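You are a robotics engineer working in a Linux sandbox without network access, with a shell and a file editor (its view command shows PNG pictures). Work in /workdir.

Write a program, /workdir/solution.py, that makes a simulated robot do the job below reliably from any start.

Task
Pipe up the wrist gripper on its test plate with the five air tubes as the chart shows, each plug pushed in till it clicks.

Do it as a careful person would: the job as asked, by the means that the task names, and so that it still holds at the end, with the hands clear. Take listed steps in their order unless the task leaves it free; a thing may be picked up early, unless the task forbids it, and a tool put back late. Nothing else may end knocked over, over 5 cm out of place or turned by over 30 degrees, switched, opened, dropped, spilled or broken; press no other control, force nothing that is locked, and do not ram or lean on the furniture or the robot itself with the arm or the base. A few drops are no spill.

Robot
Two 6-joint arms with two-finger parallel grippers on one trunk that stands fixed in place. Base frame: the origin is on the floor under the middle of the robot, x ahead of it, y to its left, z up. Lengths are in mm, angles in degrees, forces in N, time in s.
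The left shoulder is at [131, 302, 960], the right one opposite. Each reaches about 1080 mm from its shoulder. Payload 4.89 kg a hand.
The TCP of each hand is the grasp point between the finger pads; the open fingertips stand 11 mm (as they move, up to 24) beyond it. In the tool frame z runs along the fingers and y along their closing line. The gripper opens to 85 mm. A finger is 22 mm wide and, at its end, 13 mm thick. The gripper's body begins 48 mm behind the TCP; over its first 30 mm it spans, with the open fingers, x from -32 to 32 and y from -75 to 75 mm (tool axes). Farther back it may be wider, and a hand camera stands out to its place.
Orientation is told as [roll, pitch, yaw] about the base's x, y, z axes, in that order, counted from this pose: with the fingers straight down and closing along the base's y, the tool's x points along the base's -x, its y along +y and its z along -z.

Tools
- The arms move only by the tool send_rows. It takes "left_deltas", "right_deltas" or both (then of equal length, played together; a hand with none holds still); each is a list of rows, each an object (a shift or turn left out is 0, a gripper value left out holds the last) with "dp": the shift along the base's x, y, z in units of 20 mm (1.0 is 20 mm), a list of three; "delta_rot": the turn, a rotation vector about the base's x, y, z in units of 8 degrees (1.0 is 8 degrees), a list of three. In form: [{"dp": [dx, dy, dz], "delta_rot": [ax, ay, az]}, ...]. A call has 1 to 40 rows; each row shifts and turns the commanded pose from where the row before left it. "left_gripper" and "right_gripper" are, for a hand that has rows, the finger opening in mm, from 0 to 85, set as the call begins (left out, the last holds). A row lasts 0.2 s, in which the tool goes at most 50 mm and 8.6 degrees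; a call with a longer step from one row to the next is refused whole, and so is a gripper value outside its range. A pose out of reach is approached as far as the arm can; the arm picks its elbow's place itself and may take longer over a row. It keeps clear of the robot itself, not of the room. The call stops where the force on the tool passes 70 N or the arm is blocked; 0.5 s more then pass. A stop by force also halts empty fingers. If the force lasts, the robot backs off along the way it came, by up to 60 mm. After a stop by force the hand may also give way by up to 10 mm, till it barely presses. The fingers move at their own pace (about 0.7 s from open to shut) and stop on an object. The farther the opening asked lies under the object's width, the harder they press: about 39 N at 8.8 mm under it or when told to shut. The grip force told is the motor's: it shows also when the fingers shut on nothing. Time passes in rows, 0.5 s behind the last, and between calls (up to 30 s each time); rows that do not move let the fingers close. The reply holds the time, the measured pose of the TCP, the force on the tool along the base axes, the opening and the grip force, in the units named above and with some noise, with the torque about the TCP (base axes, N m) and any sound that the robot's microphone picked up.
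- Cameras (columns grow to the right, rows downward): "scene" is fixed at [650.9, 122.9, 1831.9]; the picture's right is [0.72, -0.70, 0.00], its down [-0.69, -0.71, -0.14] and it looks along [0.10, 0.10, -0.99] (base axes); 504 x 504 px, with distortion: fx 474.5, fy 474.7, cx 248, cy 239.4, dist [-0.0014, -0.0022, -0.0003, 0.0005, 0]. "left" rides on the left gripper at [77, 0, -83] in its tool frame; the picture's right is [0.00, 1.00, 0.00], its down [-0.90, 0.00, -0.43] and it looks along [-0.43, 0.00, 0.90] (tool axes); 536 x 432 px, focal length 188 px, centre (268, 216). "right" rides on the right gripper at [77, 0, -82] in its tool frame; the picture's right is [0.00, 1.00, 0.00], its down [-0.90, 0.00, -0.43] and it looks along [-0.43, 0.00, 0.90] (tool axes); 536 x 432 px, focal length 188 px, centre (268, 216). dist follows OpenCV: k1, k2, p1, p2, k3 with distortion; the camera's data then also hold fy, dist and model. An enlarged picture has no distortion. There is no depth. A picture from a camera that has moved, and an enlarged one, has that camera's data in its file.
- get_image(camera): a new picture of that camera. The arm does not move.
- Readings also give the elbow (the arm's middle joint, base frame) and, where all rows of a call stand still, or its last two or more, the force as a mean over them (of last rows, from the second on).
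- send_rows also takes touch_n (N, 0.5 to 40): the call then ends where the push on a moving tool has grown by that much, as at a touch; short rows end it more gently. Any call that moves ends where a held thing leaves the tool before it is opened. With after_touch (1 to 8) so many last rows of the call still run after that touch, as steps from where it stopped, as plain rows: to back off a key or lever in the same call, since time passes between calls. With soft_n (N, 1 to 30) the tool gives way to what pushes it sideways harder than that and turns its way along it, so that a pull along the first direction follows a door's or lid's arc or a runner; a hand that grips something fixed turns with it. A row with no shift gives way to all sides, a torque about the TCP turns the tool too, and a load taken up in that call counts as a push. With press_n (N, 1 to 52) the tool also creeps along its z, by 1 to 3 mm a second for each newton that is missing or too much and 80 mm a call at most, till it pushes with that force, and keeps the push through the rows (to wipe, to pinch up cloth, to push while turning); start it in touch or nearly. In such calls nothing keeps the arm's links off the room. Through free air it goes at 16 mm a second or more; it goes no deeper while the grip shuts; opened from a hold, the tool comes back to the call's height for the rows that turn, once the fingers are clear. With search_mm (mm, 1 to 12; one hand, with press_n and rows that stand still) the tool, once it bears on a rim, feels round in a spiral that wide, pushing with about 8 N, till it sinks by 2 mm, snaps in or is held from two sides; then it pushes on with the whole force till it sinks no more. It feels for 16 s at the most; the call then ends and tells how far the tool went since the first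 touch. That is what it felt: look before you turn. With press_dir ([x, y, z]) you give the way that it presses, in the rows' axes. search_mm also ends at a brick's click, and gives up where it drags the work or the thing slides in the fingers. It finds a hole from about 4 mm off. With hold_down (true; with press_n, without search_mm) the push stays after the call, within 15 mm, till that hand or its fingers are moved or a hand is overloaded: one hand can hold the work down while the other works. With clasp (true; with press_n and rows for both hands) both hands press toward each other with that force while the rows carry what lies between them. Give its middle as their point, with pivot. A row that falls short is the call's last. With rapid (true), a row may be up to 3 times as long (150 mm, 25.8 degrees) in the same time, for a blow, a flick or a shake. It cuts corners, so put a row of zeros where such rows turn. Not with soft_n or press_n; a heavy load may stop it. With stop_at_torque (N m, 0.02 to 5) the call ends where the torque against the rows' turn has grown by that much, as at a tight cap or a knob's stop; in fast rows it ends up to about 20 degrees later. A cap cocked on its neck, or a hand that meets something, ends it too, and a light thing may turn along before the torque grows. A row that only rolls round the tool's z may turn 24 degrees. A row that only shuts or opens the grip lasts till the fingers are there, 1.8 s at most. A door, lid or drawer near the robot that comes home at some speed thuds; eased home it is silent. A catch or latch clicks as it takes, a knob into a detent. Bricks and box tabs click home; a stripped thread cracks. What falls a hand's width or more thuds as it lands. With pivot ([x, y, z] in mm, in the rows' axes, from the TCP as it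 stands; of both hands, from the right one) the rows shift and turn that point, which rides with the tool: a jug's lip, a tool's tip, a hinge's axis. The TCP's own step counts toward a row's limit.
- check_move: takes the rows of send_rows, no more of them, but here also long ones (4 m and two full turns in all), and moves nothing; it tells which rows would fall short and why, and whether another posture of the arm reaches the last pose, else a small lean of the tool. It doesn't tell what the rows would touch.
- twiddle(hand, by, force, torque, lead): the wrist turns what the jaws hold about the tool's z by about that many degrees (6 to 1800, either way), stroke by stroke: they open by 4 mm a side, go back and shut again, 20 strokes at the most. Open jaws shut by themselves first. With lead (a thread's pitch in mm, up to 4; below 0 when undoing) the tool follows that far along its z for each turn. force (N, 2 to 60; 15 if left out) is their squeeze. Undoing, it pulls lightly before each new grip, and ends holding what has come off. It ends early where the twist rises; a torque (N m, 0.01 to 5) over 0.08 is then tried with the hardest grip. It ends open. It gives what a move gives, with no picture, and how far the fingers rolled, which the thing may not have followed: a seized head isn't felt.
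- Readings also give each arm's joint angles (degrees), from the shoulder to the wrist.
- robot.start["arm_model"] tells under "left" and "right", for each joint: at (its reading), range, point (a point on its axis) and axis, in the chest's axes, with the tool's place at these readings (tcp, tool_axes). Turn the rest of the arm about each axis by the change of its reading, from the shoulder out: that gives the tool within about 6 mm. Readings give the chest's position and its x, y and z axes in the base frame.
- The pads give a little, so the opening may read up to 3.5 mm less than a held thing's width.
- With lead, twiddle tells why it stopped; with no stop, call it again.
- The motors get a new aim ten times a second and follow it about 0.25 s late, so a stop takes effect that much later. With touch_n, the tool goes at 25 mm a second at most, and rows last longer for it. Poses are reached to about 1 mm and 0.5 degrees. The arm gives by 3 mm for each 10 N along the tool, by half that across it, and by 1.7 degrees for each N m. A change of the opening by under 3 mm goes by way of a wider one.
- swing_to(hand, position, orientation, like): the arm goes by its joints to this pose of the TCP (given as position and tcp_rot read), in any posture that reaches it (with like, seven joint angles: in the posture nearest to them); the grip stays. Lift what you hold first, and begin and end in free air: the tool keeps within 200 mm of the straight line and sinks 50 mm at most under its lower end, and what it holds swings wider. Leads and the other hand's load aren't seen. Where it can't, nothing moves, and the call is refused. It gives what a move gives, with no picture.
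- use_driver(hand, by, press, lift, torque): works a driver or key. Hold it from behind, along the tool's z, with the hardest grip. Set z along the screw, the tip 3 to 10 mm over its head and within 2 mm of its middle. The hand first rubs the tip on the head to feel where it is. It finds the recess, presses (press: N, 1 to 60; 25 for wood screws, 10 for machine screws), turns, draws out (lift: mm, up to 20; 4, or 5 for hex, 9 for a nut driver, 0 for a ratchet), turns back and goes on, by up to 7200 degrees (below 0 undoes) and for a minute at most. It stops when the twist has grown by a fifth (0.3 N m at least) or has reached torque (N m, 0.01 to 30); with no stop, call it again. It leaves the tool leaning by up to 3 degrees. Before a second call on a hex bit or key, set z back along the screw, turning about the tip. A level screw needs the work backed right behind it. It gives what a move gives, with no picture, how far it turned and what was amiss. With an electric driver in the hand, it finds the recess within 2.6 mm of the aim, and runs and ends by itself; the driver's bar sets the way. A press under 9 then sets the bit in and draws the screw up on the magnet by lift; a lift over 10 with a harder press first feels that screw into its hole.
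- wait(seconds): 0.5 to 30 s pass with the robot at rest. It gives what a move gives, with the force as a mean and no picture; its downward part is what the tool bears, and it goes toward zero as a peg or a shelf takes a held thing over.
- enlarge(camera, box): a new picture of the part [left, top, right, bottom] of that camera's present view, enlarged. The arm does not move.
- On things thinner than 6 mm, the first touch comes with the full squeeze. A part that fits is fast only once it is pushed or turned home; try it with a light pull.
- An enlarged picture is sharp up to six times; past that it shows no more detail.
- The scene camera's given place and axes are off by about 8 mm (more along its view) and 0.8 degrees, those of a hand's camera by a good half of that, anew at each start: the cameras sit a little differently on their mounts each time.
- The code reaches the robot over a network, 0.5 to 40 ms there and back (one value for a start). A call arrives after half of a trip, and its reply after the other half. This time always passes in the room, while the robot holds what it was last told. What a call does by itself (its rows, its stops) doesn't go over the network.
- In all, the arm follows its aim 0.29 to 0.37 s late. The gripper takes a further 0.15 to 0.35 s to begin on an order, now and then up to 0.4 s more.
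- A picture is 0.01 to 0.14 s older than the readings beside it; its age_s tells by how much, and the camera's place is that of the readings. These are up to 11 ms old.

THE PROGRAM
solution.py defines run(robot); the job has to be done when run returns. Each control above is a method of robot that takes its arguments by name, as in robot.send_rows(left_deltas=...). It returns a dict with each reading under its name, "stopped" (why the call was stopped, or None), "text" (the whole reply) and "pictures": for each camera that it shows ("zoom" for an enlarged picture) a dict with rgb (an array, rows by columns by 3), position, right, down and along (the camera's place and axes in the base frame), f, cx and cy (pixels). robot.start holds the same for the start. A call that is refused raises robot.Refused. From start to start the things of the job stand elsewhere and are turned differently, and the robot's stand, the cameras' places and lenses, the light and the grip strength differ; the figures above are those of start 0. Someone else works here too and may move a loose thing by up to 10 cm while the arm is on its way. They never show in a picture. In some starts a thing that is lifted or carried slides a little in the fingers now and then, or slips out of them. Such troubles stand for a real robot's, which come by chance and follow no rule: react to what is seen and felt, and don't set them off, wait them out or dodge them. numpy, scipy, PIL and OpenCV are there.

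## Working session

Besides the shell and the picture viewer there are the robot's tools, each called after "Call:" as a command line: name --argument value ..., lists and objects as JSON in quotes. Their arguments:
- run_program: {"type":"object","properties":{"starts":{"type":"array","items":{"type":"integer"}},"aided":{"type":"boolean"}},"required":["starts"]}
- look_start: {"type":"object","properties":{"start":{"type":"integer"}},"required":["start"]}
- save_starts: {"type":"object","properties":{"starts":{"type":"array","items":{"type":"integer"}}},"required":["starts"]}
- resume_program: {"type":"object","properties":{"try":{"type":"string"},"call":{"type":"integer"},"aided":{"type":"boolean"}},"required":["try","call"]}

Start 0 reads:
t: 0.0
left_position: [568.9, 570.3, 1124.5]
left_tcp_rot: [0.0, 0.0, 0.0]
left_ft_force: [-0.9, -0.8, 0.2]
left_wrist_torque: [0.03, 0.0, 0.0]
left_gripper_width: 84.9
left_finger_force: 0.2
left_joint angles: [-31.1, 2.9, 0.0, 89.7, 92.6, 90.0, -31.1]
left_elbow: [82.7, 424.8, 1383.0]
right_position: [467.1, -82.9, 1136.3]
right_tcp_rot: [0.0, 0.0, 0.0]
right_ft_force: [-0.7, 0.0, 0.3]
right_wrist_torque: [0.01, 0.0, 0.0]
right_gripper_width: 85.2
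right_finger_force: 0.0
right_joint angles: [24.9, 2.6, 0.0, 88.3, 91.0, 90.0, 24.9]
right_elbow: [75.9, -408.7, 1385.4]
chest position: [0.0, 0.1, 960.2]
chest axes: [[1.0, 0.0, 0.0], [0.0, 1.0, 0.0], [0.0, 0.0, 1.0]]
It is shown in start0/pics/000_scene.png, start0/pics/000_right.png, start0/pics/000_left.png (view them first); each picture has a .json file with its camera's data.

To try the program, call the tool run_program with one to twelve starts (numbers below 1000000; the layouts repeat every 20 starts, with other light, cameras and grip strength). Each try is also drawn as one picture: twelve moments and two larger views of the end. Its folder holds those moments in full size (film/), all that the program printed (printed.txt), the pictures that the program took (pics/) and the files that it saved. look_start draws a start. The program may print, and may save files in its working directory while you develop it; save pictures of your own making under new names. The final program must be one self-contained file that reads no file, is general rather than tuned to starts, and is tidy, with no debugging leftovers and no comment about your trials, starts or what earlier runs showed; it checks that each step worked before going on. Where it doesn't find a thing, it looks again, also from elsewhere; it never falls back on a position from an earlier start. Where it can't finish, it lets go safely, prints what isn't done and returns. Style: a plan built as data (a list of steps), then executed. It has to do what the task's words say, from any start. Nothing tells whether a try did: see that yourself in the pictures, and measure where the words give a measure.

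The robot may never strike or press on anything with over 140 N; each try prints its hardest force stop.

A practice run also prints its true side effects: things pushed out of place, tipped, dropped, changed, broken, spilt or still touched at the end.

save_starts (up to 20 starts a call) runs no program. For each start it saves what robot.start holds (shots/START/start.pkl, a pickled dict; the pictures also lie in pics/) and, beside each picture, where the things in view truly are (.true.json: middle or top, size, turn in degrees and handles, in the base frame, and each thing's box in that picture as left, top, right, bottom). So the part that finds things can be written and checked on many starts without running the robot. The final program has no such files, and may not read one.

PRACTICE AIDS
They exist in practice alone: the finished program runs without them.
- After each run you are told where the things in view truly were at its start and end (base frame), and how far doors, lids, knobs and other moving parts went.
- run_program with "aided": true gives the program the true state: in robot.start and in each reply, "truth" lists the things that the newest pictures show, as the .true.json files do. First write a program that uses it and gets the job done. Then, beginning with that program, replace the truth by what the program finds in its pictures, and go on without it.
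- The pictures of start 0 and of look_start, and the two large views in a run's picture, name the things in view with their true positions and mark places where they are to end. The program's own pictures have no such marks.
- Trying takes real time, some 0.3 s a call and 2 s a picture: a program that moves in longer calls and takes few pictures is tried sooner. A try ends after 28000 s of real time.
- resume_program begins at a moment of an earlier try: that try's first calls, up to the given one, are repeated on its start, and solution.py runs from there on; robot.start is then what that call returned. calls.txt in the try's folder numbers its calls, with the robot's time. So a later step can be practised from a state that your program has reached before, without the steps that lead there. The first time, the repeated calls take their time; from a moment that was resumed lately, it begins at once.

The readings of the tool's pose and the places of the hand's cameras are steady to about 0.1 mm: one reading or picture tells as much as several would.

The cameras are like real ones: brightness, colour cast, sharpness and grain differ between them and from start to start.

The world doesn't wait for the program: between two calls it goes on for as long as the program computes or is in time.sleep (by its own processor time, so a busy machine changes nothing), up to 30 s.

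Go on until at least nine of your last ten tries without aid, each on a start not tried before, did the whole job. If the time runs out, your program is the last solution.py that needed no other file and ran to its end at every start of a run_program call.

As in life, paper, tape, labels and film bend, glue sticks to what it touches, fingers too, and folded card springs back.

```bash
cd /workdir; ls -laR . | head -50; cat start0/pics/*.json; nproc; free -g; python3 --version
```

```text
.:
total 16
drwxr-xr-x  4 agent agent 4096 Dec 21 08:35 .
drwxr-xr-x 22 root  root  4096 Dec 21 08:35 ..
drwxr-xr-x  2 agent agent 4096 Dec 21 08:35 pics
drwxr-xr-x  3 agent agent 4096 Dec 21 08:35 start0

./pics:
total 8
drwxr-xr-x 2 agent agent 4096 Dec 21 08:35 .
drwxr-xr-x 4 agent agent 4096 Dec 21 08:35 ..

./start0:
total 12
drwxr-xr-x 3 agent agent 4096 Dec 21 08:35 .
drwxr-xr-x 4 agent agent 4096 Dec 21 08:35 ..
drwxr-xr-x 2 agent agent 4096 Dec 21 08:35 pics

./start0/pics:
total 1004
drwxr-xr-x 2 agent agent   4096 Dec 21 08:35 .
drwxr-xr-x 3 agent agent   4096 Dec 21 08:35 ..
-rw-r--r-- 1 agent agent    195 Jan  1  1970 000_left.json
-rw-r--r-- 1 agent agent 316917 Jan  1  1970 000_left.png
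-rw-r--r-- 1 agent agent    194 Jan  1  1970 000_right.json
-rw-r--r-- 1 agent agent 299794 Jan  1  1970 000_right.png
-rw-r--r-- 1 agent agent    276 Jan  1  1970 000_scene.json
-rw-r--r-- 1 agent agent 382743 Jan  1  1970 000_scene.png
{"position": [492.0, 569.5, 1206.9], "right": [0.0013, 1.0, -0.0007], "down": [0.9028, -0.0009, 0.4302], "along": [0.4302, -0.0012, -0.9028], "f": 187.6, "cx": 268.0, "cy": 216.0, "age_s": 0.039}{"position": [390.9, -84.1, 1218.5], "right": [0.0015, 1.0, -0.0007], "down": [0.9025, -0.001, 0.4309], "along": [0.4309, -0.0012, -0.9025], "f": 187.6, "cx": 268.0, "cy": 216.0, "age_s": 0.049}{"position": [650.9, 122.9, 1831.9], "right": [0.7186, -0.6954, 0.0], "down": [-0.6881, -0.7111, -0.1445], "along": [0.1005, 0.1038, -0.9895], "f": 474.5, "cx": 248.0, "cy": 239.4, "fy": 474.7, "dist": [-0.0014, -0.0022, -0.0003, 0.0005, 0], "model": "radial", "age_s": 0.052}2
               total        used        free      shared  buff/cache   available
Mem:               3           0           3           0           0           3
Swap:              0           0           0
Python 3.13.15
```

View /workdir/start0/pics/000_scene.png

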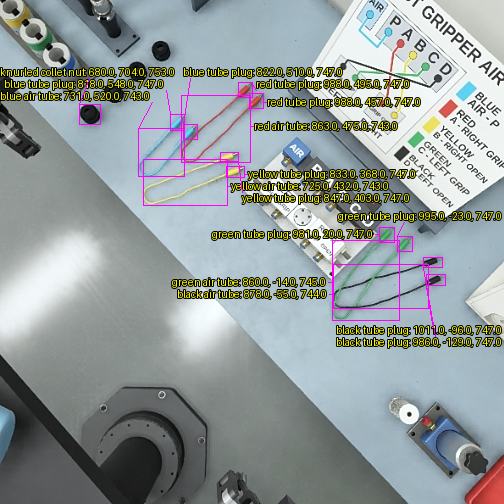

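View /workdir/start0/pics/000_right.png

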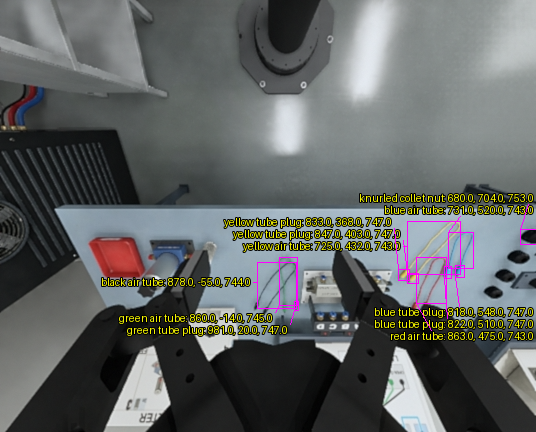

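View /workdir/start0/pics/000_left.png

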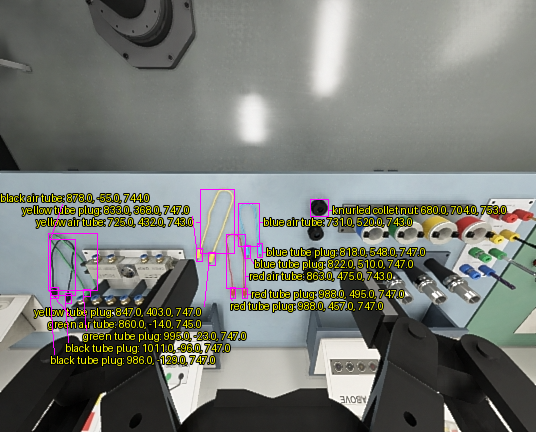

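Call:
save_starts --starts '[0,1,2,3,4,5,6,7,8,9,10,11,12,13,14,15,16,17,18,19]'

```text
shots/0: start.pkl, pics/000_scene.true.json, pics/000_right.true.json, pics/000_left.true.json
shots/1: start.pkl, pics/000_scene.true.json, pics/000_right.true.json, pics/000_left.true.json
shots/2: start.pkl, pics/000_scene.true.json, pics/000_right.true.json, pics/000_left.true.json
shots/3: start.pkl, pics/000_scene.true.json, pics/000_right.true.json, pics/000_left.true.json
shots/4: start.pkl, pics/000_scene.true.json, pics/000_right.true.json, pics/000_left.true.json
shots/5: start.pkl, pics/000_scene.true.json, pics/000_right.true.json, pics/000_left.true.json
shots/6: start.pkl, pics/000_scene.true.json, pics/000_right.true.json, pics/000_left.true.json
shots/7: start.pkl, pics/000_scene.true.json, pics/000_right.true.json, pics/000_left.true.json
shots/8: start.pkl, pics/000_scene.true.json, pics/000_right.true.json, pics/000_left.true.json
shots/9: start.pkl, pics/000_scene.true.json, pics/000_right.true.json, pics/000_left.true.json
shots/10: start.pkl, pics/000_scene.true.json, pics/000_right.true.json, pics/000_left.true.json
shots/11: start.pkl, pics/000_scene.true.json, pics/000_right.true.json, pics/000_left.true.json
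shots/12: start.pkl, pics/000_scene.true.json, pics/000_right.true.json, pics/000_left.true.json
shots/13: start.pkl, pics/000_scene.true.json, pics/000_right.true.json, pics/000_left.true.json
shots/14: start.pkl, pics/000_scene.true.json, pics/000_right.true.json, pics/000_left.true.json
shots/15: start.pkl, pics/000_scene.true.json, pics/000_right.true.json, pics/000_left.true.json
shots/16: start.pkl, pics/000_scene.true.json, pics/000_right.true.json, pics/000_left.true.json
shots/17: start.pkl, pics/000_scene.true.json, pics/000_right.true.json, pics/000_left.true.json
shots/18: start.pkl, pics/000_scene.true.json, pics/000_right.true.json, pics/000_left.true.json
shots/19: start.pkl, pics/000_scene.true.json, pics/000_right.true.json, pics/000_left.true.json
```

```bash
cd /workdir; ls shots/0 shots/0/pics; cat shots/0/pics/000_scene.true.json; echo; python3 -c "
import pickle
d=pickle.load(open('shots/0/start.pkl','rb'))
for k,v in d.items():
    if k=='pictures':
        for c,p in v.items(): print(c,{a:(b if a!='rgb' else b.shape) for a,b in p.items()})
    else: print(k,':',v)
"; pip list 2>/dev/null
```

```text
shots/0:
pics
start.pkl

shots/0/pics:
000_left.json
000_left.png
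000_left.true.json
000_right.json
000_right.png
000_right.true.json
000_scene.json
000_scene.png
000_scene.true.json
{"time_s": 0.0, "things": [{"name": "blue air tube", "centre": [731.0, 520.0, 743.0], "corners": [[683.0, 500.0, 742.0], [801.0, 508.0, 747.0], [797.0, 546.0, 747.0], [677.0, 532.0, 742.0]], "top_z": 747.0, "box": [138, 128, 184, 176]}, {"name": "blue tube plug", "centre": [818.0, 548.0, 747.0], "size": [14.0, 14.0, 44.0], "yaw": -84.0, "tilt": 90, "foot_top_z": [740.0, 754.0], "box": [170, 114, 184, 130]}, {"name": "blue tube plug", "centre": [822.0, 510.0, 747.0], "size": [14.0, 14.0, 44.0], "yaw": -84.0, "tilt": 90, "foot_top_z": [740.0, 754.0], "box": [183, 124, 197, 139]}, {"name": "red air tube", "centre": [863.0, 475.0, 743.0], "corners": [[771.0, 460.0, 742.0], [967.0, 457.0, 747.0], [967.0, 495.0, 747.0], [774.0, 488.0, 742.0]], "top_z": 747.0, "box": [181, 95, 250, 162]}, {"name": "red tube plug", "centre": [988.0, 495.0, 747.0], "size": [14.0, 14.0, 44.0], "yaw": -90.0, "tilt": 90, "foot_top_z": [740.0, 754.0], "box": [238, 82, 252, 97]}, {"name": "red tube plug", "centre": [988.0, 457.0, 747.0], "size": [14.0, 14.0, 44.0], "yaw": -90.0, "tilt": 90, "foot_top_z": [740.0, 754.0], "box": [249, 93, 263, 108]}, {"name": "yellow air tube", "centre": [725.0, 432.0, 743.0], "corners": [[813.0, 376.0, 747.0], [828.0, 411.0, 747.0], [646.0, 479.0, 742.0], [636.0, 454.0, 742.0]], "top_z": 747.0, "box": [143, 159, 227, 205]}, {"name": "yellow tube plug", "centre": [847.0, 403.0, 747.0], "size": [14.0, 14.0, 44.0], "yaw": -112.0, "tilt": 90, "foot_top_z": [740.0, 754.0], "box": [220, 152, 238, 161]}, {"name": "yellow tube plug", "centre": [833.0, 368.0, 747.0], "size": [14.0, 14.0, 44.0], "yaw": -112.0, "tilt": 90, "foot_top_z": [740.0, 754.0], "box": [226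, 166, 244, 177]}, {"name": "green air tube", "centre": [860.0, -14.0, 745.0], "corners": [[771.0, -44.0, 743.0], [974.0, -24.0, 747.0], [960.0, 19.0, 747.0], [768.0, -17.0, 748.0]], "top_z": 748.0, "box": [332, 240, 399, 320]}, {"name": "green tube plug", "centre": [981.0, 20.0, 747.0], "size": [14.0, 14.0, 44.0], "yaw": -87.0, "tilt": 90, "foot_top_z": [738.0, 755.0], "box": [379, 227, 394, 242]}, {"name": "green tube plug", "centre": [995.0, -23.0, 747.0], "size": [14.0, 14.0, 44.0], "yaw": -87.0, "tilt": 90, "foot_top_z": [738.0, 755.0], "box": [397, 236, 412, 251]}, {"name": "black air tube", "centre": [878.0, -55.0, 744.0], "corners": [[966.0, -122.0, 747.0], [992.0, -87.0, 747.0], [799.0, 6.0, 742.0], [784.0, -17.0, 745.0]], "top_z": 747.0, "box": [333, 264, 428, 308]}, {"name": "black tube plug", "centre": [1011.0, -96.0, 747.0], "size": [14.0, 14.0, 44.0], "yaw": -114.0, "tilt": 90, "foot_top_z": [739.0, 755.0], "box": [423, 257, 442, 267]}, {"name": "black tube plug", "centre": [986.0, -129.0, 747.0], "size": [14.0, 14.0, 44.0], "yaw": -109.0, "tilt": 90, "foot_top_z": [739.0, 755.0], "box": [426, 274, 445, 285]}, {"name": "knurled collet nut", "centre": [680.0, 704.0, 753.0], "size": [42.0, 42.0, 26.0], "yaw": 180.0, "tilt": 0, "foot_top_z": [740.0, 766.0], "box": [79, 104, 100, 124]}]}
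stopped : None
text : t: 0.0
left_position: [568.9, 570.3, 1124.5]
left_tcp_rot: [0.0, 0.0, 0.0]
left_ft_force: [-0.9, -0.8, 0.2]
left_wrist_torque: [0.03, 0.0, 0.0]
left_gripper_width: 84.9
left_finger_force: 0.2
left_joint angles: [-31.1, 2.9, 0.0, 89.7, 92.6, 90.0, -31.1]
left_elbow: [82.7, 424.8, 1383.0]
right_position: [467.1, -82.9, 1136.3]
right_tcp_rot: [0.0, 0.0, 0.0]
right_ft_force: [-0.7, 0.0, 0.3]
right_wrist_torque: [0.01, 0.0, 0.0]
right_gripper_width: 85.2
right_finger_force: 0.0
right_joint angles: [24.9, 2.6, 0.0, 88.3, 91.0, 90.0, 24.9]
right_elbow: [75.9, -408.7, 1385.4]
chest position: [0.0, 0.1, 960.2]
chest axes: [[1.0, 0.0, 0.0], [0.0, 1.0, 0.0], [0.0, 0.0, 1.0]]
t : 0.0
left_position : [568.9, 570.3, 1124.5]
left_tcp_rot : [0.0, 0.0, 0.0]
left_ft_force : [-0.9, -0.8, 0.2]
left_wrist_torque : [0.03, 0.0, 0.0]
left_gripper_width : 84.9
left_finger_force : 0.2
left_joint angles : [-31.1, 2.9, 0.0, 89.7, 92.6, 90.0, -31.1]
left_elbow : [82.7, 424.8, 1383.0]
right_position : [467.1, -82.9, 1136.3]
right_tcp_rot : [0.0, 0.0, 0.0]
right_ft_force : [-0.7, 0.0, 0.3]
right_wrist_torque : [0.01, 0.0, 0.0]
right_gripper_width : 85.2
right_finger_force : 0.0
right_joint angles : [24.9, 2.6, 0.0, 88.3, 91.0, 90.0, 24.9]
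right_elbow : [75.9, -408.7, 1385.4]
chest position : [0.0, 0.1, 960.2]
chest axes : [[1.0, 0.0, 0.0], [0.0, 1.0, 0.0], [0.0, 0.0, 1.0]]
scene {'position': array([ 650.9,  122.9, 1831.9]), 'right': array([ 0.7186, -0.6954,  0.    ]), 'down': array([-0.6881, -0.7111, -0.1445]), 'along': array([ 0.1005,  0.1038, -0.9895]), 'f': 474.5, 'cx': 248.0, 'cy': 239.4, 'fy': 474.7, 'dist': array([-0.0014, -0.0022, -0.0003,  0.0005,  0.    ]), 'model': 'radial', 'age_s': 0.052, 'rgb': (504, 504, 3)}
right {'position': array([ 390.9,  -84.1, 1218.5]), 'right': array([ 1.5e-03,  1.0e+00, -7.0e-04]), 'down': array([ 0.9025, -0.001 ,  0.4309]), 'along': array([ 0.4309, -0.0012, -0.9025]), 'f': 187.6, 'cx': 268.0, 'cy': 216.0, 'age_s': 0.049, 'rgb': (432, 536, 3)}
left {'position': array([ 492. ,  569.5, 1206.9]), 'right': array([ 1.3e-03,  1.0e+00, -7.0e-04]), 'down': array([ 9.028e-01, -9.000e-04,  4.302e-01]), 'along': array([ 0.4302, -0.0012, -0.9028]), 'f': 187.6, 'cx': 268.0, 'cy': 216.0, 'age_s': 0.039, 'rgb': (432, 536, 3)}
arm_model : {'left': {'at': [-31.1, 2.93, 0.0, 89.68, 92.62, 90.0, -31.1], 'range': [[-170.0, 170.0], [-95.0, 112.0], [0.0, 0.0], [2.0, 164.0], [-66.0, 273.0], [-170.0, 170.0], [-175.0, 175.0]], 'point': [[60.0, 420.0, 0.0], [131.3, 301.8, 0.0], [131.3, 301.8, 0.0], [82.2, 425.2, 424.4], [417.5, 627.5, 406.6], [483.1, 518.8, 406.6], [568.8, 570.4, 306.6]], 'axis': [[0.0, 0.0, -1.0], [-0.5166, 0.8562, 0.0], [0.0, 0.0, 0.0], [-0.5166, 0.8562, 0.0], [0.5166, -0.8562, 0.0], [0.8562, 0.5166, 0.0], [-0.0001, 0.0, 1.0]], 'slides': [False, False, False, False, False, False, False], 'tcp': [568.8, 570.4, 164.5], 'tool_axes': [[-1.0, 0.0, -0.0001], [0.0, 1.0, 0.0], [0.0001, 0.0, -1.0]]}, 'right': {'at': [24.95, 2.59, 0.0, 88.33, 90.97, 90.0, 24.94], 'range': [[-170.0, 170.0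], [-95.0, 112.0], [0.0, 0.0], [2.0, 164.0], [-66.0, 273.0], [-170.0, 170.0], [-175.0, 175.0]], 'point': [[60.0, -420.0, 0.0], [1.8, -294.9, 0.0], [1.8, -294.9, 0.0], [74.5, -405.6, 424.6], [429.8, -240.2, 418.2], [376.3, -125.1, 418.2], [467.0, -82.9, 318.3]], 'axis': [[0.0, 0.0, 1.0], [-0.4218, 0.9067, 0.0], [0.0, 0.0, 0.0], [-0.4218, 0.9067, 0.0], [0.4218, -0.9067, 0.0], [-0.9067, -0.4218, -0.0008], [0.0007, 0.0003, -1.0]], 'slides': [False, False, False, False, False, False, False], 'tcp': [467.1, -82.8, 176.3], 'tool_axes': [[-1.0, 0.0, -0.0007], [0.0, 1.0, 0.0003], [0.0007, 0.0003, -1.0]]}}
```

```bash
cd /workdir; mkdir -p v; python3 -c "
from PIL import Image
for k in range(5):
    W=Image.new('RGB',(1512,1512))
    for i in range(4):
        im=Image.open(f'shots/{k*4+i}/pics/000_scene.png').resize((756,756),Image.LANCZOS)
        W.paste(im,((i%2)*756,(i//2)*756))
    W.save(f'v/m{k}.png')
"
```

```text
(no output)
```

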